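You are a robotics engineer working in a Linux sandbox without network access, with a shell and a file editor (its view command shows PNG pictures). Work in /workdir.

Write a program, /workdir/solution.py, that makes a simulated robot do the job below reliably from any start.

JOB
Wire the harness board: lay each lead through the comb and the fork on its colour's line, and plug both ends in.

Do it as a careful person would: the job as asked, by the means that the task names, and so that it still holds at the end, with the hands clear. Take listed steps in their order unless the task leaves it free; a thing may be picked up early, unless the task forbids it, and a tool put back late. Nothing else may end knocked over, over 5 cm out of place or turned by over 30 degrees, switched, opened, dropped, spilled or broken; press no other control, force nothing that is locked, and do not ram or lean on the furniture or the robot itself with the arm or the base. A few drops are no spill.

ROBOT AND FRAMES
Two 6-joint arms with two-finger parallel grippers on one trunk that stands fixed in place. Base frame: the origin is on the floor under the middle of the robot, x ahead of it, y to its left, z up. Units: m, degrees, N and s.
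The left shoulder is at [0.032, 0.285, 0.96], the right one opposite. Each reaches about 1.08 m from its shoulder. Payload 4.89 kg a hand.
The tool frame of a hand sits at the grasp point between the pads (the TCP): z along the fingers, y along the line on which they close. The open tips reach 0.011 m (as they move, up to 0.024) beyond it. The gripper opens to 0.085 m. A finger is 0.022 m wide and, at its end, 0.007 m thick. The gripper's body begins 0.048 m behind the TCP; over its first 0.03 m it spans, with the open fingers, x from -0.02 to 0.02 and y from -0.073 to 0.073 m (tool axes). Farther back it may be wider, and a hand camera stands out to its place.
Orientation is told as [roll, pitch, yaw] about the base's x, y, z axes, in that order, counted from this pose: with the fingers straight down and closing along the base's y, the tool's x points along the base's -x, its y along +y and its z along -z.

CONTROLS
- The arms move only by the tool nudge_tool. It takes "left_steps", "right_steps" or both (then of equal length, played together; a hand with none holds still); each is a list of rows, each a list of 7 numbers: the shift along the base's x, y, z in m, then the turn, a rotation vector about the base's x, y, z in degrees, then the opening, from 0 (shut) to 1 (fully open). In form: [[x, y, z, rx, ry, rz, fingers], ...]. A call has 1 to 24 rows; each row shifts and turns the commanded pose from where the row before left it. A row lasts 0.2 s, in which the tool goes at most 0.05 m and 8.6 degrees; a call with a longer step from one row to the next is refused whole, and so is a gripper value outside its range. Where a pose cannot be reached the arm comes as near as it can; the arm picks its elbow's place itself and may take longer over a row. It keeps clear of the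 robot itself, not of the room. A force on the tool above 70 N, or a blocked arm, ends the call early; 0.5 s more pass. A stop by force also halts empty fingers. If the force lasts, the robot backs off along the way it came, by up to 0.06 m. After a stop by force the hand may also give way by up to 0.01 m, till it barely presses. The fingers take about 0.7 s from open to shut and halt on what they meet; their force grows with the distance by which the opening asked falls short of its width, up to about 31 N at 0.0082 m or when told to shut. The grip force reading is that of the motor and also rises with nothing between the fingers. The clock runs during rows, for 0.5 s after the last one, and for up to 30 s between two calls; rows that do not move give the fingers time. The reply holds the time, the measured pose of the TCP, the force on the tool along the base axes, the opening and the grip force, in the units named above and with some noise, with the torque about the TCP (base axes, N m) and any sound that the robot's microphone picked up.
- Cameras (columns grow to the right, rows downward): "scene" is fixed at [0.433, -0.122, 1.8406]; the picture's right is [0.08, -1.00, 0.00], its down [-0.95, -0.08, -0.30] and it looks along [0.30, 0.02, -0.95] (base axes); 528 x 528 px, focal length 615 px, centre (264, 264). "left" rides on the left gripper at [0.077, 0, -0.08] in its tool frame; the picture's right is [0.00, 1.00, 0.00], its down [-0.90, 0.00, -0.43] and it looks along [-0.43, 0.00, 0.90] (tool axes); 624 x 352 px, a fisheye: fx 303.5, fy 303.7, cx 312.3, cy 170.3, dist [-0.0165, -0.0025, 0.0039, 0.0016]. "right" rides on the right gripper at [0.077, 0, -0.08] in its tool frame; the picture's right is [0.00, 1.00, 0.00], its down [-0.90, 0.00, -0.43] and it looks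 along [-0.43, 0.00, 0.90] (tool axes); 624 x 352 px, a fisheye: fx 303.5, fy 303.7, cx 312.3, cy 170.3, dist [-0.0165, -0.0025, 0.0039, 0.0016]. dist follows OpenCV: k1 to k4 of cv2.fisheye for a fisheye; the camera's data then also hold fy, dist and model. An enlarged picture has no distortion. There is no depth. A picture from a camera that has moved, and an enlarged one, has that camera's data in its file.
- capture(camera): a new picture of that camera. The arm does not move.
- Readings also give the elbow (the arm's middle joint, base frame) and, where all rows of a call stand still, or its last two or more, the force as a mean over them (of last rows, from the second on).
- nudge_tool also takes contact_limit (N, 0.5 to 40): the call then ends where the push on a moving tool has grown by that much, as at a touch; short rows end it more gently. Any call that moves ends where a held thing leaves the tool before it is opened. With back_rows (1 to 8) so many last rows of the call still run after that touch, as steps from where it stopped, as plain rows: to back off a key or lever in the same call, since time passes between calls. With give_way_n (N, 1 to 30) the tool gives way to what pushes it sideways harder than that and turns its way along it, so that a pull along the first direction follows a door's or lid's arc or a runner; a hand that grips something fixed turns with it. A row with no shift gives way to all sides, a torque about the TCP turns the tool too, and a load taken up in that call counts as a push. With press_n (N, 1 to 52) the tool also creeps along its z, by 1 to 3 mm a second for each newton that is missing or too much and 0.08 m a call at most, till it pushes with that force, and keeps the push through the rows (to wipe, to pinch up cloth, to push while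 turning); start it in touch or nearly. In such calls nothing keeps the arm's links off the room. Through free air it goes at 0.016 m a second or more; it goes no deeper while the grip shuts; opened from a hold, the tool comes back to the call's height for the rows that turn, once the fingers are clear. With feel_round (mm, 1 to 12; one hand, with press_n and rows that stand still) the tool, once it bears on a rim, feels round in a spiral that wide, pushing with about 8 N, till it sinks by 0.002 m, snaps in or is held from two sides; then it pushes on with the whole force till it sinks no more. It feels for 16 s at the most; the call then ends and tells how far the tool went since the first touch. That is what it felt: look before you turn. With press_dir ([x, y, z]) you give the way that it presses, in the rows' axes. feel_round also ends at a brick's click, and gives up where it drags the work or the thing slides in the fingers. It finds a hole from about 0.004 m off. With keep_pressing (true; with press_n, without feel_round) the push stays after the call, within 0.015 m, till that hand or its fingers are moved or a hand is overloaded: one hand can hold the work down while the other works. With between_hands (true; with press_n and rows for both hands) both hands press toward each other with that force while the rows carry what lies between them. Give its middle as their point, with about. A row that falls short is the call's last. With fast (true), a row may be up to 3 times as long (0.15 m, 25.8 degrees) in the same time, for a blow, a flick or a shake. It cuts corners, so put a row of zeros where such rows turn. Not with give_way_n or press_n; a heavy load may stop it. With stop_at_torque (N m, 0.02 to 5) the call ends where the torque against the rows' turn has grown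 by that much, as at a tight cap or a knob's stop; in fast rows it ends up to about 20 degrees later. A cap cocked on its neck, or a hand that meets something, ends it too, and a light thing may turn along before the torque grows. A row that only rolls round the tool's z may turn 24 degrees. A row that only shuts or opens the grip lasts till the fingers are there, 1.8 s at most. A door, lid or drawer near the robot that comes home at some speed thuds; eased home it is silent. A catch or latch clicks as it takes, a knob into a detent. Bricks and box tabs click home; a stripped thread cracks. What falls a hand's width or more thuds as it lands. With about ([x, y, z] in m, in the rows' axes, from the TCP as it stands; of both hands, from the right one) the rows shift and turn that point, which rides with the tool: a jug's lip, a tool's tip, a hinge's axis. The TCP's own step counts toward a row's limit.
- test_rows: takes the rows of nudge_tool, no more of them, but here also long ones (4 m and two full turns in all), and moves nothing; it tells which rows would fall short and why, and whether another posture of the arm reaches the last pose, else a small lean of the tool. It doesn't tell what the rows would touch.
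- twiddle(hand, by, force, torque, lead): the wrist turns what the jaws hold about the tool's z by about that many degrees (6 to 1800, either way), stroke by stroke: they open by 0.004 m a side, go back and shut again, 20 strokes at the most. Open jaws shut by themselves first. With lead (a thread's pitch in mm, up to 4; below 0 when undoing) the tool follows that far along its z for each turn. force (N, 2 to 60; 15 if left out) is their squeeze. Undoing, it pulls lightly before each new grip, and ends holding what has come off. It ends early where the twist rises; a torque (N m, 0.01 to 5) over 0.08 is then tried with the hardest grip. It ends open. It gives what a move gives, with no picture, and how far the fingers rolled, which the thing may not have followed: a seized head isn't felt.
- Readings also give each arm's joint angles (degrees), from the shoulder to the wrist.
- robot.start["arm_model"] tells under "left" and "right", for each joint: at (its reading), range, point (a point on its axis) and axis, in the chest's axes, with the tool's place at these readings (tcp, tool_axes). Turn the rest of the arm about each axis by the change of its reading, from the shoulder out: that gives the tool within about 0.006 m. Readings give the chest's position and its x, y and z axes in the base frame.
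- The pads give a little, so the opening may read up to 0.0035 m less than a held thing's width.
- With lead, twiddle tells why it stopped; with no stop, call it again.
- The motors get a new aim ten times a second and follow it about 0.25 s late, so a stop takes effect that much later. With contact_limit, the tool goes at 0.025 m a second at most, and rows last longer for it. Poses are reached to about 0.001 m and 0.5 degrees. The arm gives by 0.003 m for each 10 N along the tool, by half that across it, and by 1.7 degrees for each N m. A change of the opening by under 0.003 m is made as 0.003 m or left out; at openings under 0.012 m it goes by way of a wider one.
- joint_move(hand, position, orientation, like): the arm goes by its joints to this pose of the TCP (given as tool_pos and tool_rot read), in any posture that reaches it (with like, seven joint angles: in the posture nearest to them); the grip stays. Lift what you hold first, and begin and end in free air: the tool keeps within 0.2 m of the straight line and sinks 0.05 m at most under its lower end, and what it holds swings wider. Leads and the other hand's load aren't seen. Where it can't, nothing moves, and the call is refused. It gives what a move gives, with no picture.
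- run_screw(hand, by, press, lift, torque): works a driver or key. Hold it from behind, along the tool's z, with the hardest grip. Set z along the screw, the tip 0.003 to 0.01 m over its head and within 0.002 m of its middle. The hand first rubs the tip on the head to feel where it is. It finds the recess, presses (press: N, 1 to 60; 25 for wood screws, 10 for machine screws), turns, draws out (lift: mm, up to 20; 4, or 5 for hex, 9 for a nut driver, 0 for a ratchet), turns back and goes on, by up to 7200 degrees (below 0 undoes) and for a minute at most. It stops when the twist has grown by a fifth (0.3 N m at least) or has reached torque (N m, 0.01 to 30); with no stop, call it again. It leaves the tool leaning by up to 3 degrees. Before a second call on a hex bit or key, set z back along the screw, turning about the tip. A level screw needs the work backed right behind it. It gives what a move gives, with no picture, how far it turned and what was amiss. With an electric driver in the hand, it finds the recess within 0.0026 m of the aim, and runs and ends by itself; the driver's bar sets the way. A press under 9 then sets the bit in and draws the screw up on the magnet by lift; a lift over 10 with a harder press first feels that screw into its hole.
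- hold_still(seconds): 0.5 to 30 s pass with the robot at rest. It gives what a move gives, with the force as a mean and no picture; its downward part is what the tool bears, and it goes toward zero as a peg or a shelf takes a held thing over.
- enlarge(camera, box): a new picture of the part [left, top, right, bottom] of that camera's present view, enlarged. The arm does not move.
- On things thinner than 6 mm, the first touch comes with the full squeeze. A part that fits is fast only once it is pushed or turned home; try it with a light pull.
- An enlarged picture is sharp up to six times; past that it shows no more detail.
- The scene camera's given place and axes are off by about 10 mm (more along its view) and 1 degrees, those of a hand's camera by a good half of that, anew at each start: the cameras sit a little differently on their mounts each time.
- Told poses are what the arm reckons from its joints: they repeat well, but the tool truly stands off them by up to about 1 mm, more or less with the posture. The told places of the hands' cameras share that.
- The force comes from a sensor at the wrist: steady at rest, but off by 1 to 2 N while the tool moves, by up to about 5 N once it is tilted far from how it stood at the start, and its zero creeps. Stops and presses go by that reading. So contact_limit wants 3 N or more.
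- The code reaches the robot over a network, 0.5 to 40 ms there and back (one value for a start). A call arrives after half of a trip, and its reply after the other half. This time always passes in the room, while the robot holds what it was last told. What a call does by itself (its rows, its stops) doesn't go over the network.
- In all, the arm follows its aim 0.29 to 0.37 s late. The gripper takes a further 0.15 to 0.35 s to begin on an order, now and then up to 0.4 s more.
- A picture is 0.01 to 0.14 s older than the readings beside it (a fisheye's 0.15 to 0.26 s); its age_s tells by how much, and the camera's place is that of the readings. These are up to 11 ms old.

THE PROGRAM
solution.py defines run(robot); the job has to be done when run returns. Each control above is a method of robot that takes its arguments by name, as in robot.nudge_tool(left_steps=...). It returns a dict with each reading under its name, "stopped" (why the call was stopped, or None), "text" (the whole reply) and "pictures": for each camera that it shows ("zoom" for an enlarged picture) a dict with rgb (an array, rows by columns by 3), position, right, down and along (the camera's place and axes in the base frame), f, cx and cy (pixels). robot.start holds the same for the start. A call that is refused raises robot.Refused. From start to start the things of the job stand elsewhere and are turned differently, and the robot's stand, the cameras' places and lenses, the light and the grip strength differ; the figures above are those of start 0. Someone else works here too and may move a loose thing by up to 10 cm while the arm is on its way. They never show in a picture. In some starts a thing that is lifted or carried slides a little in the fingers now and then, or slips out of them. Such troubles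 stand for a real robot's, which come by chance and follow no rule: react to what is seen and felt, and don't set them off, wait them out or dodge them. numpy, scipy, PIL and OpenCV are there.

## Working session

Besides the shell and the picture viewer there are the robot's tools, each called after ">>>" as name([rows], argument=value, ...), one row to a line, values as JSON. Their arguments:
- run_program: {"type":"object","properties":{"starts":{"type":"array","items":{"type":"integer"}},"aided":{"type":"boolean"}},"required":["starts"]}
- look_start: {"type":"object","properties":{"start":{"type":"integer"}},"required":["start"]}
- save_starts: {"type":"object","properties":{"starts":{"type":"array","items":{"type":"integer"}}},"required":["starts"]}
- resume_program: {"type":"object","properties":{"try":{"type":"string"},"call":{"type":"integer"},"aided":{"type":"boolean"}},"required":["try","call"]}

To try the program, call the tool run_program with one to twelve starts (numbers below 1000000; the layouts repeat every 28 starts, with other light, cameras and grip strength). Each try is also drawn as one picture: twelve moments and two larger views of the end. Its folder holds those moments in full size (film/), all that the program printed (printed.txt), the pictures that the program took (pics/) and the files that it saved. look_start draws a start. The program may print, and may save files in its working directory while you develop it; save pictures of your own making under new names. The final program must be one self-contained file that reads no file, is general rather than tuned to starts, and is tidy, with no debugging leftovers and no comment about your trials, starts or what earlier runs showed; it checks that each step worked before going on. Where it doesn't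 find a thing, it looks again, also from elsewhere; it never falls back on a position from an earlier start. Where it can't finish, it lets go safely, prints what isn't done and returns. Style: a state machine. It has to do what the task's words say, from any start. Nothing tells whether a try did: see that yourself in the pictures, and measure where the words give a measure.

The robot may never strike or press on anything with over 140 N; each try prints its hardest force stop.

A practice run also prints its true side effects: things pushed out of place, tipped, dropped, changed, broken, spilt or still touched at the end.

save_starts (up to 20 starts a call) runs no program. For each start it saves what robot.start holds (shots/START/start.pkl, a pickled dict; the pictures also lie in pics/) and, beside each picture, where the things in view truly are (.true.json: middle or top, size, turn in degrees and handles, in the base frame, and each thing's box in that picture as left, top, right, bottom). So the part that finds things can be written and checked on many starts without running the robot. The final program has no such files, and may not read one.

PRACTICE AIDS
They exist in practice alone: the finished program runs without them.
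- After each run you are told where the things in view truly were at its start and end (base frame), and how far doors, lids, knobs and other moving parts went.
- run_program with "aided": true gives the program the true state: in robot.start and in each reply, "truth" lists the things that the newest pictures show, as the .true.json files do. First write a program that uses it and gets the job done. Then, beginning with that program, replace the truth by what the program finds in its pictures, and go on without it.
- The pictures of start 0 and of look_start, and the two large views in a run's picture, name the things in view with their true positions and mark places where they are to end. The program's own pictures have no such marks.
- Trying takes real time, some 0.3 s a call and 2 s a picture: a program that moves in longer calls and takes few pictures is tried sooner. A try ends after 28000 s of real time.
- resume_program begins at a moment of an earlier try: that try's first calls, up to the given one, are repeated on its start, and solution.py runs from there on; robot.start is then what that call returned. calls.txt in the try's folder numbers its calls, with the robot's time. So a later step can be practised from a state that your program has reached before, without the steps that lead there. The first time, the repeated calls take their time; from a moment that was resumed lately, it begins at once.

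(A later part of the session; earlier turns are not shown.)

View /workdir/view/a.png

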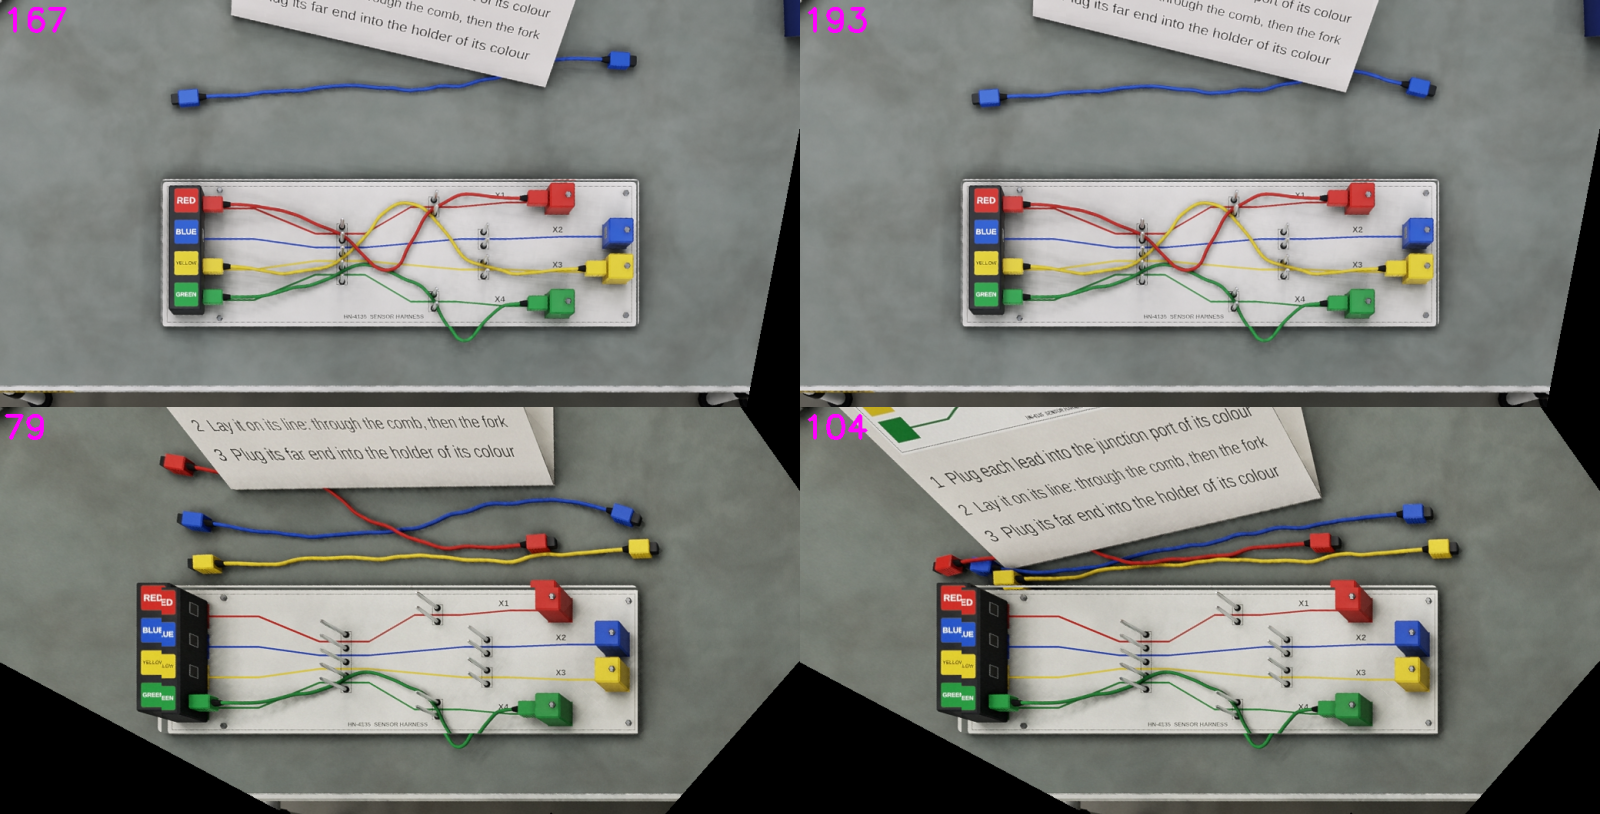

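```bash
cd /workdir && ls && wc -l src/*.py && cat src/a_geometry.py src/b_vision.py
```

```text
__pycache__
dev
pics
runs
shots
solution.py
src
start0
view
  210 src/a_geometry.py
  455 src/b_vision.py
  193 src/c_rig.py
  116 src/d_bench.py
  120 src/e_handling.py
  439 src/f_machine.py
 1533 total
"""Wires the harness board with two arms.

The board is found with the scene camera and then serves as the target on which
all three cameras are calibrated.  Each lead is taken by both plugs, plugged into
the junction, laid through the comb and its fork, and plugged into its holder.

Board frame: origin in the middle of the board's top face, y along the board
toward the junction, x across it toward the red line, z up.
Plug frame: origin in the middle of the body, y toward the nose, z through the
wide faces.  Lengths are in metres and angles in degrees.
"""
import collections
import functools
import itertools
import math

import cv2
import numpy as np
from scipy import ndimage, sparse
from scipy.optimize import least_squares
from scipy.sparse.csgraph import dijkstra
from scipy.spatial import ConvexHull
from scipy.spatial.transform import Rotation

MM = 0.001
EX, EY, EZ = np.eye(3)


# --------------------------------------------------------------------------
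# Geometry
# --------------------------------------------------------------------------

def turn(vector):
    """Rotation matrix of a rotation vector in degrees."""
    return Rotation.from_rotvec(vector, degrees=True).as_matrix()


def turn_vector(matrix):
    return Rotation.from_matrix(matrix).as_rotvec(degrees=True)


def unit(vector):
    return vector / np.maximum(np.linalg.norm(vector, axis=-1, keepdims=True), 1e-12)


def length(vector):
    return float(np.linalg.norm(vector))


def level(vector):
    return vector * (1.0, 1.0, 0.0)


def bearing(vector):
    return math.degrees(math.atan2(vector[1], vector[0]))


def mm(*values):
    return np.array(values, float) * MM


class Pose:
    """A rigid transform: place p and axes R (as columns)."""

    def __init__(self, p=(0.0, 0.0, 0.0), R=np.eye(3)):
        self.p, self.R = np.array(p, float), np.array(R, float)

    @staticmethod
    def of(six):
        return Pose(six[:3], turn(six[3:]))

    def six(self):
        return np.r_[self.p, turn_vector(self.R)]

    def __matmul__(self, other):
        return Pose(self(other.p), self.R @ other.R)

    def __call__(self, points):
        return np.asarray(points) @ self.R.T + self.p

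    def inv(self):
        return Pose(-self.p @ self.R, self.R.T)

    def shifted(self, shift):
        return Pose(self.p + shift, self.R)


def flat_plug(middle, heading):
    """Pose of a plug that lies flat with its nose toward this bearing."""
    return Pose(middle, turn((heading - 90) * EZ))


def spread(metres, degrees):
    """Standard deviations of a small rigid motion."""
    return np.r_[np.broadcast_to(metres, 3), np.broadcast_to(degrees, 3)].astype(float)


def robust_fit(residuals, start, sigma, scale):
    """Gauss-Newton with Cauchy weights and a zero-mean Gaussian prior."""
    x = np.array(start, float)
    steps = np.diag(sigma * 1e-3)
    for _ in range(5):
        r = residuals(x)
        J = np.column_stack([(residuals(x + step) - r) / 1e-3 for step in steps])
        weight = 1.0 / (scale ** 2 + r ** 2)
        x -= sigma * np.linalg.solve(J.T @ (J * weight[:, None]) + np.eye(len(x)),
                                     J.T @ (weight * r) + x / sigma)
    return x


def box_corners(low, high):
    return np.array(list(itertools.product(*zip(low, high))))


# --------------------------------------------------------------------------
# Dimensions of the board, a lead and a finger
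# --------------------------------------------------------------------------

BENCH_HEIGHTS = (0.55, 0.95)
BENCH_AREA = (mm(-220, -620), mm(400, 620))
BOARD_HALF = mm(95, 309.3)
TABLE_Z = -12 * MM
JUNCTION_BOX = (mm(-79, 254, 0), mm(79, 296, 38))
PORT_Z = 20 * MM
COMB_Y = 74.7 * MM
SLOT_PITCH = 18 * MM
PIN_HEIGHT = 42 * MM
PIN_RADIUS = 2.5 * MM
BODY_HALF = mm(9, 13, 7)
BODY_CHAMFER = 1.2 * MM
BOOT_END = mm(0, -23, 0)
CORD_RADIUS = 2 * MM
FULL_GAP = 85 * MM
FINGERTIP = 24 * MM
FINGER_WIDTH = 22 * MM


class Line:
    """One colour's way over the board: port, comb slot, fork, holder."""

    def __init__(self, name, channel, xs, ys, cord_length):
        port_x, slot_x, fork_x, holder_x = mm(*xs)
        fork_y, bend_y, holder_y = mm(*ys)
        self.name, self.channel, self.cord_length = name, channel, cord_length
        self.comb = np.array([slot_x, COMB_Y, 0.0])
        self.fork = np.array([fork_x, fork_y, 0.0])
        self.mouth = {"junction": Pose([port_x, JUNCTION_BOX[0][1], PORT_Z]),
                      "holder": Pose([holder_x, holder_y, PORT_Z], turn(180 * EZ))}
        self.label = np.array([port_x, 273.4 * MM, JUNCTION_BOX[1][2]])
        self.holder_box = (np.array([holder_x, holder_y, 0.0]) + mm(-16, -32, 0),
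                           np.array([holder_x, holder_y, 0.0]) + mm(16, 0, 36))
        self.holder = np.mean(self.holder_box, axis=0)
        self.printed = np.array([(x, y, 0.0) for x, y in (
            (port_x, JUNCTION_BOX[0][1]), (port_x, 189.4 * MM), (slot_x, COMB_Y + 35 * MM),
            (slot_x, COMB_Y - 30 * MM), (fork_x, fork_y + 30 * MM), (fork_x, fork_y - 30 * MM),
            (holder_x, bend_y), (holder_x, holder_y))])

    def seat(self, end):
        """Pose of a plug that is home at this end."""
        return self.mouth[end] @ Pose(-BODY_HALF[1] * EY)


LINES = [Line("red", 0, (60, 27, 62, 68), (-45.0, -140, -189.9), 0.443),
         Line("blue", 1, (20, 9, 20, 23), (-109.6, -215, -264.3), 0.518),
         Line("yellow", 2, (-20, -9, -20, -23), (-109.6, -215, -264.3), 0.518),
         Line("green", 3, (-60, -27, -62, -68), (-45.0, -140, -189.9), 0.443)]
LIGHT, DARK = 4, 5
PINS = np.unique(np.round([slot + side * SLOT_PITCH / 2 * EX for line in LINES
                           for slot in (line.comb, line.fork) for side in (-1, 1)], 6), axis=0)
BLOCKS = [JUNCTION_BOX] + [line.holder_box for line in LINES]


def along_polyline(corners, spacing, margin=0.0):
    """Evenly spaced points on a polyline, away from its corners, and their tangents."""
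    points, tangents = [], []
    for a, b in zip(corners[:-1], corners[1:]):
        span = length(b - a)
        for s in np.linspace(margin, span - margin, max(2, round(span / spacing))):
            points.append(a + unit(b - a) * s)
            tangents.append(unit(b - a))
    return np.array(points), np.array(tangents)


def rectangle(middle, u, v):
    return np.array([middle + a * u + b * v for a, b in ((-1, -1), (1, -1), (1, 1), (-1, 1), (-1, -1))])


class Marks:
    """Sample points of one printed stripe or edge of the board."""

    def __init__(self, corners, spacing, margin, channel, width, facing=EZ):
        self.points, self.tangents = along_polyline(corners, spacing, margin)
        self.channel, self.width, self.facing = channel, width, facing


def board_marks():
    marks = [Marks(rectangle(np.zeros(3), 89 * MM * EX, 303.25 * MM * EY), 12 * MM, 8 * MM, DARK, 0.5 * MM)]
    for line in LINES:
        marks.append(Marks(line.printed, 7 * MM, 7 * MM, line.channel, 2.4 * MM))
        marks.append(Marks(rectangle(line.label, 15.15 * MM * EX, 15.15 * MM * EY),
                           5 * MM, 5 * MM, line.channel, None))
        for mouth in line.mouth.values():
            marks.append(Marks(rectangle(mouth.p, 7 * MM * EX, 5 * MM * EZ), 2 * MM, 1.5 * MM,
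                               LIGHT, 0.8 * MM, -mouth.R[:, 1]))
    return marks


MARKS = board_marks()
BODY_CORNERS = np.array([sign * (BODY_HALF - BODY_CHAMFER * (1 - axis))
                         for sign in box_corners([-1] * 3, [1] * 3) for axis in np.eye(3)])


# --------------------------------------------------------------------------
# Pictures
# --------------------------------------------------------------------------

def told_camera(picture):
    axes = np.column_stack([picture["right"], picture["down"], picture["along"]])
    return Pose(picture["position"], Rotation.from_matrix(axes).as_matrix())


def project(picture, local):
    """Pixels of points given in the camera's own axes (pinhole or fisheye)."""
    x, y, z = np.moveaxis(local, -1, 0)
    if picture.get("model") == "fisheye":
        radius = np.maximum(np.hypot(x, y), 1e-9)
        angle = np.arctan2(radius, z)
        gain = angle * np.polyval([*picture["dist"][::-1], 1.0], angle ** 2) / radius
    else:
        gain = 1.0 / np.maximum(z, 1e-3)
    return np.stack([picture["f"] * x * gain + picture["cx"],
                     picture.get("fy", picture["f"]) * y * gain + picture["cy"]], axis=-1) - 0.5


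def sample(image, pixels):
    return cv2.remap(image, pixels[..., 0].astype(np.float32), pixels[..., 1].astype(np.float32),
                     cv2.INTER_LINEAR, borderMode=cv2.BORDER_REPLICATE)


def colour_channels(rgb):
    """How red, blue, yellow, green, light and dark each pixel is."""
    r, g, b = np.moveaxis(rgb.astype(np.float32), -1, 0)
    light = (r + g + b) / 3
    return np.stack([r - np.maximum(g, b), b - np.maximum(r, g), np.minimum(r, g) - b,
                     g - np.maximum(r, b), light, 255 - light])


def colour_masks(rgb):
    """For each of the four colours, the pixels that plainly have it."""
    chroma = colour_channels(rgb)[:4]
    return (chroma > 0.27 * rgb.max(axis=-1) + 6) & (chroma >= chroma.max(axis=0))


def disc(radius):
    size = 2 * max(1, round(radius)) + 1
    return cv2.getStructuringElement(cv2.MORPH_ELLIPSE, (size, size))


def morph(mask, operation, radius):
    return cv2.morphologyEx(mask.astype(np.uint8), operation, disc(radius)) > 0


class View:
    """A picture with its camera's pose, and the corners of its hand's fingers, in the board frame."""

    def __init__(self, picture, camera, fingers=None):
        self.picture, self.camera, self.fingers = picture, camera, fingers
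        self.rgb = np.ascontiguousarray(picture["rgb"])
        self.channels = colour_channels(self.rgb)
        self.masks = colour_masks(self.rgb)

    def pixels(self, points, camera=None):
        return project(self.picture, (camera or self.camera).inv()(points))

    def shows(self, pixels, margin=2):
        rows, columns = self.rgb.shape[:2]
        return np.all((pixels > margin) & (pixels < np.array([columns, rows]) - 1 - margin), axis=-1)

    def scale(self, points):
        """Pixels per metre at these points."""
        return self.picture["f"] / np.linalg.norm(points - self.camera.p, axis=-1)

    def hidden(self):
        """The pixels that the blocks on the board and the camera's own fingers cover."""
        hidden = np.zeros(self.rgb.shape[:2], np.uint8)
        for corners in [box_corners(low - 1.5 * MM, high + 1.5 * MM) for low, high in BLOCKS] + (self.fingers or []):
            if self.camera.inv()(corners)[:, 2].min() > 0.01:
                cv2.fillConvexPoly(hidden, cv2.convexHull(np.round(self.pixels(corners)).astype(np.int32)), 255)
        return hidden

    def on_plane(self, pixel, z):
        """The point at height z that a pixel of a pinhole picture looks at."""
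        offset = (np.asarray(pixel) + 0.5 - (self.picture["cx"], self.picture["cy"])) / self.picture["f"]
        ray = self.camera.R @ np.r_[offset, 1.0]
        return self.camera.p + ray * (z - self.camera.p[2]) / ray[2]

    def blobs(self, channel, radius):
        """Middles and areas of the patches of a colour that hold a disc of this radius."""
        mask = morph(morph(self.masks[channel], cv2.MORPH_CLOSE, radius * 0.8), cv2.MORPH_OPEN, radius)
        _, _, stats, middles = cv2.connectedComponentsWithStats(mask.astype(np.uint8))
        return list(zip(middles[1:], stats[1:, cv2.CC_STAT_AREA]))

    def profiles(self, channel, pixels, normals, offsets):
        return sample(self.channels[channel], pixels[:, None] + offsets[None, :, None] * normals[:, None])


def stripe_offsets(profiles, offsets, contrast):
    """Middle of the single stripe in each profile, and whether there is one."""
    base = np.maximum(profiles[:, 0], profiles[:, -1])[:, None]
    rise = profiles.max(axis=1, keepdims=True) - base
    weight = np.clip(profiles - base - 0.4 * rise, 0, None)
    single = (np.diff((weight > 0).astype(int), axis=1) == 1).sum(axis=1) == 1
    return weight @ offsets / np.maximum(weight.sum(axis=1), 1e-6), single & (rise[:, 0] > contrast)


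def edge_offsets(profiles, offsets, contrast):
    """Where a colour ends for the last time in each profile, and whether it does."""
    profiles = np.maximum(profiles, 0)
    count, size = profiles.shape
    rows = np.arange(count)
    near = max(2, round(3.0 / (offsets[1] - offsets[0])))
    inside = profiles > np.maximum(0.3 * profiles.max(axis=1, keepdims=True), 0.6 * contrast)
    last = size - 1 - np.argmax(inside[:, ::-1], axis=1)
    window = np.clip(last[:, None] + np.arange(-near, near + 1), 0, size - 1)
    fall = np.clip(-np.diff(profiles[rows[:, None], window], axis=1), 0, None)
    weight = np.clip(fall - 0.3 * fall.max(axis=1, keepdims=True), 0, None)
    middles = (offsets[window[:, 1:]] + offsets[window[:, :-1]]) / 2
    found = inside.any(axis=1) & (last < size - 2) & (fall.sum(axis=1) > 0.6 * contrast)
    return (weight * middles).sum(axis=1) / np.maximum(weight.sum(axis=1), 1e-6), found


def match_marks(view, reach):
    """The board's marks as found within reach of where the view expects them."""
    matches = []
    for marks in MARKS:
        if marks.channel >= LIGHT and reach > 2.5 * MM:
            continue
        pixels = view.pixels(marks.points)
        keep = view.shows(pixels, 6) & (unit(view.camera.p - marks.points) @ marks.facing > 0.4)
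        if not keep.any():
            continue
        points, pixels = marks.points[keep], pixels[keep]
        tangents = unit(view.pixels(points + MM * marks.tangents[keep]) - pixels)
        normals = np.column_stack([-tangents[:, 1], tangents[:, 0]])
        half = (reach + (marks.width or 0) * 0.8) * view.scale(points).mean() + 2
        offsets = np.arange(-half, half, 0.5)
        profiles = view.profiles(marks.channel, pixels, normals, offsets)
        if marks.width:
            shift, found = stripe_offsets(profiles, offsets, 25 if marks.channel < LIGHT else 12)
        else:
            shift, found = edge_offsets(profiles, offsets, 40)
        matches.append(np.c_[points, pixels + normals * shift[:, None], normals][found])
    return np.concatenate(matches) if matches else np.zeros((0, 7))


def align_view(view, reaches, sigma):
    """Moves the view's camera until the board's marks fit; gives the number that do."""
    start, x, good = view.camera, np.zeros(6), 0
    for reach in reaches:
        found = match_marks(view, reach)
        if len(found) < 12:
            view.camera = start
            return 0
        points, pixels, normals = found[:, :3], found[:, 3:5], found[:, 5:]

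        def residuals(six):
            return ((view.pixels(points, start @ Pose.of(six)) - pixels) * normals).sum(axis=1)

        x = robust_fit(residuals, x, sigma, max(0.4, 0.2 * reach * view.scale(points).mean()))
        view.camera = start @ Pose.of(x)
        good = int((np.abs(residuals(x)) < 0.7).sum())
    return good


def block_blobs(view, distance):
    """For each colour, the pixels that may be the middle of its label or holder."""
    scale = view.picture["f"] / distance
    return [[middle for middle, area in view.blobs(line.channel, 7 * MM * scale)
             if (15 * MM * scale) ** 2 < area < (65 * MM * scale) ** 2] for line in LINES]


def pair_blocks(view, blobs, within):
    """Pairs the labels and holders with the nearest blobs of their colour."""
    pairs = []
    for line, middles in zip(LINES, blobs):
        for point in (line.label, line.holder):
            misses = [length(middle - view.pixels(point)) / view.scale(point) for middle in middles]
            if misses and min(misses) < within:
                pairs.append((point, middles[int(np.argmin(misses))]))
    return pairs


def align_to_blocks(view, pairs, sigma):
    start = view.camera
    points, pixels = map(np.array, zip(*pairs))
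    x = np.zeros(6)
    for scale in (20 * MM, 4 * MM):
        x = robust_fit(lambda six: (view.pixels(points, start @ Pose.of(six)) - pixels).ravel(),
                       x, sigma, scale * view.scale(points).mean())
    view.camera = start @ Pose.of(x)


def find_board(picture, distance):
    """The level board's pose in the base frame from a picture of all of it, or None.

    The wiring chart shows the same pattern smaller, which makes it seem to lie
    far below; of all the patterns that fit, the highest is the board.
    """
    told = told_camera(picture)
    view = View(picture, told)
    blobs = block_blobs(view, distance)
    fits = []
    for line in LINES:
        model = line.label - line.holder
        for label, holder in itertools.permutations(blobs[line.channel], 2):
            view.camera = told
            a, b = (view.on_plane(pixel, told.p[2] - 1.0) for pixel in (label, holder))
            R = turn((bearing(a - b) - bearing(model)) * EZ)
            board = Pose(told.p + (a - told.p) * length(model[:2]) / length(a - b) - R @ line.label, R)
            if BENCH_HEIGHTS[0] < board.p[2] < BENCH_HEIGHTS[1]:
                view.camera = board.inv() @ told
                fits.append((pair_blocks(view, blobs, 25 * MM), board))
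    fits = [fit for fit in fits if len(fit[0]) >= 6]
    if not fits:
        return None
    top = max(board.p[2] for _, board in fits)
    pairs, board = max((fit for fit in fits if fit[1].p[2] > top - 0.1), key=lambda fit: len(fit[0]))
    points, pixels = map(np.array, zip(*pairs))
    view.camera = told
    x = robust_fit(lambda six: (view.pixels((board @ Pose.of(six))(points)) - pixels).ravel(),
                   np.zeros(6), spread(0.05, (0.001, 0.001, 5)), 2.0)
    return board @ Pose.of(x)


def acquire(view, distance):
    """Aligns a view whose camera pose is only roughly known; gives the number of marks that fit."""
    pairs = pair_blocks(view, block_blobs(view, distance), 70 * MM)
    if len(pairs) < 3:
        return 0
    sigma = spread(0.03, 1.5)
    align_to_blocks(view, pairs, sigma)
    return align_view(view, mm(7, 5, 3, 2, 1.2, 0.8), sigma)


def solve_mounts(board, shots):
    """The board's pose and each hand camera's error on its mount.

    A shot is (hand, told camera pose in the base frame, true one in the board frame).
    """
    hands = sorted({hand for hand, _, _ in shots})

    def unpack(x):
        return (board @ Pose.of(np.r_[x[:3], 0, 0, x[3]]),
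                {hand: Pose.of(x[4 + 6 * i:10 + 6 * i]) for i, hand in enumerate(hands)})

    def residuals(x):
        moved, mounts = unpack(x)
        return np.concatenate([((moved @ true).inv() @ told @ mounts[hand]).six() / spread(0.4 * MM, 0.08)
                               for hand, told, true in shots])

    sigma = np.r_[0.03, 0.03, 0.03, 2.0, np.tile(spread((0.008, 0.008, 0.016), 0.7), len(hands))]
    x = np.zeros(len(sigma))
    fit = least_squares(lambda u: np.r_[residuals(u * sigma), u], x)
    return (*unpack(fit.x * sigma), float(np.abs(residuals(fit.x * sigma)).max()))


# --------------------------------------------------------------------------
# Plugs
# --------------------------------------------------------------------------

def ring(y, radius):
    angles = np.radians(np.arange(0, 360, 20))
    return np.column_stack([radius * np.cos(angles), np.full(len(angles), y), radius * np.sin(angles)])


NOSE_CORNERS = box_corners(mm(-6, 13, -4), mm(6, 22.5, 4))
BOOT_CORNERS = np.vstack([ring(y * MM, radius * MM) for y, radius in ((-13, 4.45), (-17, 4.15), (-23, 3.0))])
CORD_STUB = np.vstack([ring(y * MM, 2.15 * MM) for y in (-23, -40)])


def silhouette(view, plug, corners):
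    """Points on a convex part's silhouette (plug frame) and their outward normals in the picture."""
    pixels = view.pixels(plug(corners))
    hull = ConvexHull(pixels).vertices
    spacing = max(2.5, 0.4 * MM * view.scale(plug.p))
    points, normals = [], []
    for i, j in zip(hull, np.roll(hull, -1)):
        edge = pixels[j] - pixels[i]
        count = max(1, round(length(edge) / spacing))
        points.append(corners[i] + np.outer((np.arange(count) + 0.5) / count, corners[j] - corners[i]))
        normals.append(np.tile(unit(np.array([edge[1], -edge[0]])), (count, 1)))
    return np.vstack(points), np.vstack(normals)


def depth_inside(view, plug, corners, points):
    """How far (m) the points appear inside a convex part's silhouette."""
    planes = ConvexHull(view.pixels(plug(corners))).equations
    return -(view.pixels(plug(points)) @ planes[:, :2].T + planes[:, 2]).max(axis=1) / view.scale(plug.p)


def colour_outline(view, plug, tool):
    """Where the plug's colour ends in this view; the flanks that a tool's pads shade are left out."""
    points, normals = silhouette(view, plug, BODY_CORNERS)
    keep = np.ones(len(points), bool)
    if tool is not None:
        x, _, z = (tool.inv() @ plug)(points).T
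        keep &= (np.abs(points[:, 0]) < 7.7 * MM) | (np.abs(x) > FINGER_WIDTH / 2 + MM) | (z > FINGERTIP - MM)
    toward_nose = unit(plug.inv()(view.camera.p))[1]
    parts = []
    if abs(toward_nose) > 0.15:
        near = NOSE_CORNERS if toward_nose > 0 else BOOT_CORNERS
        keep &= depth_inside(view, plug, near, points) < -0.8 * MM
        edge, outward = silhouette(view, plug, near)
        over_body = depth_inside(view, plug, BODY_CORNERS, edge) > 0.8 * MM
        parts.append((edge[over_body], -outward[over_body]))
    if toward_nose < -0.15:
        edge, outward = silhouette(view, plug, CORD_STUB)
        over_boot = (edge[:, 1] > -23.1 * MM) & (np.abs(edge[:, 0]) < 1.5 * MM)
        parts.append((edge[over_boot], outward[over_boot]))
    points, normals = map(np.vstack, zip((points[keep], normals[keep]), *parts))
    shown = view.shows(view.pixels(plug(points)), 4)
    return points[shown], normals[shown]


def fit_plug(view, channel, start, sigma, reaches, tool=None):
    """The plug's pose fitted to the outline of its colour, and the share of the outline that fits."""
    x, share = np.zeros(6), 0.0
    scale = view.scale(start.p)
    for reach in reaches:
        plug = start @ Pose.of(x)
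        points, normals = colour_outline(view, plug, tool)
        if len(points) < 12:
            return start, 0.0
        pixels = view.pixels(plug(points))
        offsets = np.arange(-reach * scale - 3, reach * scale + 3, 0.5)
        shift, found = edge_offsets(view.profiles(channel, pixels, normals, offsets), offsets, 18)
        if found.sum() < 12:
            return start, 0.0
        edge = pixels + normals * shift[:, None]

        def residuals(six):
            return ((view.pixels((start @ Pose.of(six))(points)) - edge) * normals).sum(axis=1)[found]

        x = robust_fit(residuals, x, sigma, max(1.0, 0.25 * reach * scale))
        share = float((np.abs(residuals(x)) < max(1.0, 0.3 * MM * scale)).sum() / len(points))
    return start @ Pose.of(x), share


def best_plug_fit(view, channel, starts, sigma, tool=None):
    """The best of the fits from several starts; it stops at one that fits well."""
    best = (starts[0], 0.0)
    for start in starts:
        best = max(best, fit_plug(view, channel, start, sigma, mm(3, 2, 1, 0.5, 0.35), tool), key=lambda fit: fit[1])
        if best[1] > 0.88:
            break
    return best


# --------------------------------------------------------------------------
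# The bench seen from above
# --------------------------------------------------------------------------

def ground_z(points):
    """Height of the board or the table under these points."""
    return np.where(np.all(np.abs(points[..., :2]) < BOARD_HALF, axis=-1), 0.0, TABLE_Z)


class Plan:
    """Views redrawn as seen from above, at a height over the board and the table."""

    def __init__(self, views, low, high, height, cell=MM):
        self.low, self.cell = np.array(low[:2]), cell
        x, y = np.meshgrid(np.arange(low[0], high[0], cell), np.arange(low[1], high[1], cell), indexing="ij")
        self.points = np.dstack([x, y, np.zeros_like(x)])
        self.points[..., 2] = ground_z(self.points) + height
        self.seen = np.zeros(x.shape, bool)
        self.rgb = np.zeros(x.shape + (3,), np.uint8)
        for view in views:
            pixels = view.pixels(self.points)
            new = view.shows(pixels) & (sample(view.hidden(), pixels) == 0) & ~self.seen
            self.rgb[new] = sample(view.rgb, pixels)[new]
            self.seen |= new
        self.masks = colour_masks(self.rgb)
        self.light = self.rgb.max(axis=-1).astype(np.float32)

    def cells(self, points):
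        """Column and row of these points."""
        return (np.asarray(points)[..., 1::-1] - self.low[::-1]) / self.cell

    def at(self, image, points):
        return sample(np.asarray(image, np.float32), self.cells(points))

    def plugs(self, channel):
        """(score, pose) of every patch of this colour with a dark nose and boot, best first."""
        solid = morph(self.masks[channel], cv2.MORPH_OPEN, 5 * MM / self.cell)
        count, labels = cv2.connectedComponents(solid.astype(np.uint8))
        headings = np.arange(0, 360, 3)
        ahead = np.array([turn(heading * EZ)[:, 0] for heading in headings])[:, None]
        aside = np.cross(ahead, EZ)
        colourless = self.seen & ~self.masks.any(axis=0)
        coloured = self.masks[channel].astype(np.float32)
        found = []
        for label in range(1, count):
            patch = self.points[labels == label]
            if not 150 < len(patch) * (self.cell / MM) ** 2 < 1300:
                continue
            middle = patch.mean(axis=0)

            def mean(image, ys, xs):
                x, y = np.array(list(itertools.product(xs, ys))).T[..., None] * MM
                return self.at(image, middle + x * aside + y * ahead).mean(axis=1)

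            around = max(np.percentile(mean(self.light, [36, 42], [0]), 60), 40.0)
            dark = np.clip(1.7 - 2 * self.light / around, 0, 1) * colourless + 0.3 * ~self.seen
            nose, boot = mean(dark, [16, 18, 20], [-3, 0, 3]), mean(dark, [-16, -18, -20], [-1, 1])
            score = (nose + boot + np.minimum(nose, boot) + mean(coloured, [-26, -28, -30], [-1, 0, 1])
                     - mean(coloured, [18, 22, 26], [-1, 0, 1]))
            best = int(np.argmax(ndimage.gaussian_filter1d(score, 1.5, mode="wrap")))
            if score[best] > 1.2:
                found.append((float(score[best]), flat_plug(middle, headings[best])))
        return sorted(found, key=lambda entry: -entry[0])

    def trace(self, channel, a, b):
        """The way from a to b that keeps best to this colour, as points."""
        stride = 2
        cost = np.select([self.masks[channel], ~self.seen, self.masks.any(axis=0)], [1.0, 2.5, 5.0], 10.0)
        cost, points = cost[::stride, ::stride], self.points[::stride, ::stride].reshape(-1, 3)
        index = np.arange(cost.size).reshape(cost.shape)
        inner = index[1:-1, 1:-1].ravel()
        steps = [(inner + row * cost.shape[1] + column, math.hypot(row, column))
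                 for row, column in ((0, 1), (1, -1), (1, 0), (1, 1))]
        weights = np.concatenate([(cost.flat[inner] + cost.flat[outer]) * span for outer, span in steps])
        graph = sparse.csr_matrix((weights, (np.tile(inner, 4), np.concatenate([outer for outer, _ in steps]))),
                                  shape=(cost.size, cost.size))
        first, last = (inner[np.argmin(np.linalg.norm(level(points[inner] - end), axis=1))] for end in (a, b))
        before = dijkstra(graph, directed=False, indices=first, return_predecessors=True)[1]
        way = [last]
        while way[-1] != first:
            way.append(before[way[-1]])
        return points[way]


def locate_plug(view, channel, guess):
    """The pose of the plug near the guess, however it lies, or None."""
    plan = Plan([view], guess.p - 0.06, guess.p + 0.06, BODY_HALF[2], 0.5 * MM)
    patches = sorted((pose for _, pose in plan.plugs(channel)), key=lambda pose: length(pose.p - guess.p))
    starts = [rough @ Pose(mm(0, 0, rise), turn([pitch, roll, 0])) for rough in patches[:1] + [guess]
              for pitch, roll, rise in ((0, 0, 0), (0, 90, 2), (0, 25, 3), (0, -25, 3), (15, 0, 4), (-15, 0, 4))]
    plug, share = best_plug_fit(view, channel, starts, spread(mm(5, 5, 2), (6, 8, 10)))
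    if plug.R[2, 2] < 0:
        plug = plug @ Pose(R=turn(180 * EY))
    return plug if share > 0.65 else None


def cord_offset(view, channel, gate, height):
    """How far along x from the gate's middle the cord seems to pass at this height, or None.

    The printed line has the cord's colour but is too thin to hold the disc.
    """
    plan = Plan([view], gate - mm(60, 10, 0), gate + mm(60, 10, 0), height, 0.2 * MM)
    radius = 1.5 * MM * (1 - height / view.camera.p[2])
    cord = morph(morph(plan.masks[channel], cv2.MORPH_CLOSE, 3), cv2.MORPH_OPEN, radius / plan.cell)
    labels, count = ndimage.label(cord[:, cord.shape[1] // 2])
    offsets = [plan.points[labels == label, 0, 0].mean() - gate[0] for label in range(1, count + 1)]
    return min(offsets, key=abs, default=None)
```

```bash
cd /workdir && cat src/c_rig.py src/d_bench.py
```

```text
# --------------------------------------------------------------------------
# The robot, addressed in the board frame
# --------------------------------------------------------------------------

HANDS = ("left", "right")
SIDE = {"left": 1, "right": -1}
FINGERS_DOWN = np.diag([-1.0, 1.0, -1.0])
CAMERA_MOUNT = Pose((0.077, 0.0, -0.08))
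CAMERA_LOOK = unit(np.array([-0.43, 0.0, 0.90]))
FINGER_SECTIONS = np.array([(0, 11, 7), (4.5, 7.5, 13.5), (10, 11, 7), (16, 7.5, 13.5), (23, 11, 7), (32, 15, 14),
                            (38, 15, 30), (50, 15, 39), (62, 18, 48), (78, 20, 58)]) * MM
CAMERA_SECTIONS = np.array([(96, 60, 78), (107, 60, 92), (135, 72, 105)]) * MM
MAX_YAW = 135.0
ROW_SHIFT, ROW_TURN, ROWS_PER_CALL = 0.046, 8.0, 24


class Trouble(Exception):
    """A step did not work out."""


def attitude(yaw, lean=(0.0, 0.0, 0.0)):
    """Tool axes: fingers down, turned by yaw, then leaned by a level rotation vector."""
    return turn(lean) @ turn(yaw * EZ) @ FINGERS_DOWN


def yaw_and_lean(R):
    axis = np.cross(-EZ, R[:, 2])
    lean = unit(axis) * math.degrees(math.atan2(length(axis), -R[2, 2]))
    return bearing((turn(-lean) @ R @ FINGERS_DOWN)[:, 0]), lean


def between(a, b, share):
    """A tool pose part way from a to b; the wrist never turns through its back."""
    (yaw_a, lean_a), (yaw_b, lean_b) = yaw_and_lean(a.R), yaw_and_lean(b.R)
    return Pose(a.p + share * (b.p - a.p),
                attitude(yaw_a + share * (yaw_b - yaw_a), lean_a + share * (lean_b - lean_a)))


def looking_at(point, distance, R):
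    """The tool pose with these axes whose camera has the point in its middle."""
    return Pose(point - R @ (CAMERA_MOUNT.p + distance * CAMERA_LOOK), R)


def outline(rise, xs, ys):
    """Points round a section of the hand, at a height over the fingertips (tool frame)."""
    middle = np.array([np.mean(xs), np.mean(ys), FINGERTIP - MM - rise])
    return along_polyline(rectangle(middle, np.ptp(xs) / 2 * EX, np.ptp(ys) / 2 * EY), 2.5 * MM + rise / 12)[0]


def finger_points(gap):
    """Points on each of the two fingers at this opening."""
    return [np.vstack([outline(rise, (-half, half), (side * gap / 2, side * (gap / 2 + thickness)))
                       for rise, half, thickness in FINGER_SECTIONS]) for side in (-1, 1)]


@functools.lru_cache(maxsize=32)
def hand_points(gap):
    camera = [outline(rise, (near, far), mm(-17, 17)) for rise, near, far in CAMERA_SECTIONS]
    return np.vstack(finger_points(gap) + camera)


class Arm:
    """Link lengths of one arm, taken from the robot's model of it."""

    def __init__(self, model, chest):
        points, axes = np.array(model["point"]), np.array(model["axis"])
        tool_z = np.array(model["tool_axes"])[2]
        wrist = points[6] + tool_z * ((points[5] - points[6]) @ tool_z)
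        self.shoulder = chest + points[0]
        self.tool = length(np.array(model["tcp"]) - wrist)
        self.offset = (wrist - points[0]) @ axes[1]
        self.wrist_link = abs((wrist - points[5]) @ axes[5])
        self.span = sum(length(np.cross(points[i] - points[j], axes[1])) for i, j in ((3, 1), (4, 3)))

    def slack(self, tool):
        """How much farther the arm could stretch than this pose (base frame) needs."""
        wrist = tool.p - self.tool * tool.R[:, 2] - self.shoulder
        heading = math.radians(bearing(wrist)) - math.asin(np.clip(self.offset / length(wrist[:2]), -1, 1))
        across = np.array([-math.sin(heading), math.cos(heading), 0.0])
        link = unit(np.cross(tool.R[:, 2], across))
        return self.span - length(wrist - self.offset * across - self.wrist_link * link)


class Rig:
    """Moves the hands and takes calibrated views."""

    def __init__(self, robot):
        self.robot, self.reading = robot, robot.start
        self.board = Pose()
        self.scene_error = Pose()
        self.mount_error = {hand: Pose() for hand in HANDS}
        self.aim = {hand: self.told(hand) for hand in HANDS}
        self.opening = {hand: 1.0 for hand in HANDS}
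        chest = np.array(robot.start["chest position"])
        self.arms = {hand: Arm(robot.start["arm_model"][hand], chest) for hand in HANDS}
        self.lens = dict(robot.start["pictures"])
        self.lens_on_tool = {hand: self.told(hand).inv() @ told_camera(self.lens[hand]) for hand in HANDS}

    def told(self, hand):
        R = Rotation.from_euler("xyz", self.reading[hand + "_tool_rot"], degrees=True).as_matrix()
        return Pose(self.reading[hand + "_tool_pos"], R @ FINGERS_DOWN)

    def tool(self, hand):
        return self.board.inv() @ self.told(hand)

    def gap(self, hand):
        return self.reading[hand + "_finger_gap"]

    def force(self, hand):
        return np.array(self.reading[hand + "_wrist_force"]) @ self.board.R

    def slack(self, hand, tool):
        return self.arms[hand].slack(self.board @ tool)

    def within_reach(self, hand, tool, pivot=None):
        """The pose, leaned about the pivot as little as the arm's length needs."""
        pivot = tool.p if pivot is None else pivot
        outward = unit(level(pivot - self.board.inv()(self.arms[hand].shoulder)))
        for angle in range(0, 56, 2):
            leaned = Pose(pivot, turn(angle * np.cross(outward, EZ))) @ tool.shifted(-pivot)
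            if self.slack(hand, leaned) > 12 * MM:
                return leaned
        raise Trouble(f"a place is out of the {hand} hand's reach")

    def move(self, paths, gaps=None, step=ROW_SHIFT, settle=0, loaded=False, **options):
        """Takes each hand through its list of poses, in step with the other.

        Rows count from where the hand was found after the last move; if that one ended
        loaded, with the arm sprung, they count from where it was told to be.
        Gives the reason why the robot stopped early, or None.
        """
        for hand, gap in (gaps or {}).items():
            self.opening[hand] = min(1.0, gap / FULL_GAP)
        poses = {hand: [self.aim[hand]] for hand in paths}
        for targets in zip(*paths.values()):
            legs = {hand: (poses[hand][-1], self.board @ target) for hand, target in zip(paths, targets)}
            count = max(self._row_count(a, b, step) for a, b in legs.values())
            for hand, (a, b) in legs.items():
                poses[hand] += [between(a, b, (i + 1) / count) for i in range(count)]
        for hand in paths:
            poses[hand] += [poses[hand][-1]] * settle
        for first in range(0, len(next(iter(poses.values()))) - 1, ROWS_PER_CALL):
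            stopped = self._play({hand: poses[hand][first:first + ROWS_PER_CALL + 1] for hand in paths}, loaded, options)
            if stopped:
                return stopped
        return None

    @staticmethod
    def _row_count(a, b, step):
        (yaw_a, lean_a), (yaw_b, lean_b) = yaw_and_lean(a.R), yaw_and_lean(b.R)
        swing = math.hypot(yaw_b - yaw_a, length(lean_b - lean_a)) + 0.3 * length(lean_b - lean_a)
        return max(1, math.ceil(length(b.p - a.p) / step), math.ceil(swing / ROW_TURN))

    def _play(self, poses, loaded, options):
        rows = {hand + "_steps": [[*map(float, b.p - a.p), *map(float, turn_vector(b.R @ a.R.T)), self.opening[hand]]
                                  for a, b in zip(path[:-1], path[1:])] for hand, path in poses.items()}
        self.reading = self.robot.nudge_tool(**rows, **options)
        self.aim = {hand: self.told(hand) for hand in HANDS}
        if self.reading["stopped"]:
            return self.reading["stopped"]
        for hand, path in poses.items():
            if loaded:
                self.aim[hand] = path[-1]
            elif length(self.aim[hand].p - path[-1].p) > 15 * MM:
                return f"the {hand} hand fell short"
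        return None

    def go(self, hand, *poses, gap=None, **options):
        return self.move({hand: list(poses)}, None if gap is None else {hand: gap}, **options)

    def grip(self, hands, gap):
        self.move({hand: [self.tool(hand)] for hand in hands}, {hand: gap for hand in hands})

    def _camera(self, name, told):
        if name == "scene":
            return self.board.inv() @ self.scene_error @ told
        mount = self.told(name) @ CAMERA_MOUNT
        return self.board.inv() @ mount @ self.mount_error[name] @ mount.inv() @ told

    def enlarge(self, name, point, width):
        """A view that shows about this width around the point."""
        lens = self.lens[name]
        told = told_camera(lens) if name == "scene" else self.told(name) @ self.lens_on_tool[name]
        local = self._camera(name, told).inv()(point)
        rows, columns = lens["rgb"].shape[:2]
        half = min(lens["f"] * width / length(local) / 2, rows / 2 if name == "scene" else 0.4 * rows)
        middle = np.clip(project(lens, local), half, np.array([columns, rows]) - half)
        box = [int(round(value)) for value in (*(middle - half), *(middle + half))]
        picture = self.robot.enlarge(camera=name, box=box)["pictures"]["zoom"]
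        fingers = None if name == "scene" else [self.tool(name)(finger) for finger in finger_points(self.gap(name))]
        return View(picture, self._camera(name, told_camera(picture)), fingers)


# --------------------------------------------------------------------------
# What lies on the bench, and where a hand has room
# --------------------------------------------------------------------------

PLUG_CORNERS = np.vstack([BODY_CORNERS, NOSE_CORNERS, BOOT_CORNERS])
PLUG_FOOTPRINT = np.array(list(itertools.product(mm(*range(-11, 12, 2)), mm(*range(-24, 25, 2)), [0.0])))


def find_card(plan):
    """The cells of the plan that the chart covers: a large white area beside the board."""
    beside = plan.seen & np.any(np.abs(plan.points[..., :2]) > BOARD_HALF + 8 * MM, axis=-1)
    grey = plan.rgb.min(axis=-1)
    on_board = plan.seen & (ground_z(plan.points) == 0)
    near = beside & np.all(np.abs(plan.points[..., :2]) < BOARD_HALF + 70 * MM, axis=-1)
    if not (on_board.any() and near.any()):
        return np.zeros(grey.shape, bool)
    white = beside & (grey > (np.median(grey[on_board]) + np.median(grey[near])) / 2)
    count, labels = cv2.connectedComponents(morph(morph(white, cv2.MORPH_CLOSE, 4), cv2.MORPH_OPEN, 12).astype(np.uint8))
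    card = np.zeros(grey.shape, np.uint8)
    for label in range(1, count):
        cells = np.argwhere(labels == label)
        if len(cells) > 3000 and plan.points[tuple(cells.T)][:, 0].min() > BOARD_HALF[0]:
            cv2.fillConvexPoly(card, cv2.convexHull(cells[:, ::-1].astype(np.int32)), 1)
    return card > 0


class Bench:
    """The loose plugs and cords, and the height of everything, from a set of views."""

    def __init__(self, views, seated):
        self.plan = plan = Plan(views, *BENCH_AREA, BODY_HALF[2])
        self.card = find_card(plan)
        plan.masks &= ~self.card
        plan.seen &= ~self.card
        self.seated = [line.seat(end) for line in LINES for end in seated[line]]
        self.cords = {}
        self.plugs = {line: self._loose_plugs(line, seated[line]) for line in LINES}

    def _loose_plugs(self, line, seated):
        """The plugs of this lead that are in no socket, from left to right; none unless all are seen."""
        found = [(score, plug) for score, plug in self.plan.plugs(line.channel)
                 if all(length(level(plug.p - seat.p)) > 15 * MM for seat in self.seated)][:4]
        found += [(math.inf, line.seat(end)) for end in seated]
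        pairs = [(a, b) for a, b in itertools.combinations(found, 2)
                 if length(a[1](BOOT_END) - b[1](BOOT_END)) < line.cord_length + 25 * MM]
        if seated:
            return [a[1] for a, b in pairs if a[0] < math.inf == b[0]][:1] if len(seated) == 1 else []
        best, plugs = -math.inf, []
        for (score_a, a), (score_b, b) in pairs[:3]:
            cord = self.plan.trace(line.channel, a(1.15 * BOOT_END), b(1.15 * BOOT_END))
            merit = score_a + score_b + 8 * self.plan.at(self.plan.masks[line.channel], cord[None]).mean()
            if merit > best:
                best, plugs, self.cords[line] = merit, [a, b], cord
        return sorted(plugs, key=lambda plug: -plug.p[1])

    def burden(self, line):
        """How much of the other loose leads lies on this one's cord, or on the board where it is to go."""
        cord, burden = self.cords.get(line), 0.0
        for other, its_cord in self.cords.items():
            if other is line or cord is None:
                continue
            burden += 0.6 * np.any(np.all(np.abs(its_cord[:, :2]) < BOARD_HALF - 12 * MM, axis=1))
            covered = self.plan.at(self.plan.masks[other.channel], cord[None])[0] > 0.5
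            runs, count = ndimage.label(ndimage.binary_dilation(covered, iterations=5))
            for run in range(1, count + 1):
                middle = cord[runs == run].mean(axis=0)
                if min(length(level(plug.p - middle)) for plug in self.plugs[other]) < 28 * MM:
                    burden += 0.3
                elif np.linalg.norm(level(its_cord - middle), axis=1).min() < 8 * MM:
                    burden += 1.0
        return burden

    def relief(self, line, others):
        """The heights round a plug of this lead; others are that lead's further plugs."""
        return Relief(self, line, others + self.seated
                      + [plug for other in LINES if other is not line for plug in self.plugs[other]])


class Relief:
    """A height map of the bench, a little widened, for one plug to be handled in."""

    def __init__(self, bench, line, plugs):
        self.plan = plan = bench.plan
        self.ground = ground_z(plan.points).astype(np.float32)
        height = self.ground.copy()
        for other in LINES:
            if other is not line:
                printed = np.zeros(height.shape, np.uint8)
                cv2.polylines(printed, [np.round(plan.cells(other.printed)).astype(np.int32)], False, 1, 11)
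                cords = plan.masks[other.channel] & (printed == 0)
                height[cords] = self.ground[cords] + 2 * CORD_RADIUS
        solids = [box_corners(*block) for block in BLOCKS]
        solids += [pin + box_corners(mm(-2.5, -2.5, 0), (PIN_RADIUS, PIN_RADIUS, PIN_HEIGHT)) for pin in PINS]
        solids += [plug(part) for plug in plugs for part in (BODY_CORNERS * 1.15, NOSE_CORNERS, BOOT_CORNERS, CORD_STUB)]
        for corners in sorted(solids, key=lambda corners: corners[:, 2].max()):
            cv2.fillConvexPoly(height, cv2.convexHull(np.round(plan.cells(corners)).astype(np.int32)),
                               float(corners[:, 2].max()))
        depth = cv2.distanceTransform(bench.card.astype(np.uint8), cv2.DIST_L2, 3) * plan.cell
        self.height = cv2.dilate(np.maximum(height, TABLE_Z + 4 * depth), disc(1))

    def _under(self, image, points):
        column, row = np.round(self.plan.cells(points)).astype(int).T
        return image[np.clip(row, 0, image.shape[0] - 1), np.clip(column, 0, image.shape[1] - 1)]

    def clearance(self, points):
        """How far the lowest of these points is above what lies under it."""
        return float((points[:, 2] - self._under(self.height, points)).min())

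    def bare(self, plug):
        """Whether the plug would rest on plain ground that has been seen."""
        points = plug(PLUG_FOOTPRINT)
        return bool(np.all(self._under(self.height, points) < ground_z(plug.p) + 0.1 * MM)
                    and np.all(self._under(self.ground, points) > ground_z(plug.p) - 0.1 * MM)
                    and np.all(self._under(self.plan.seen, points)))
```

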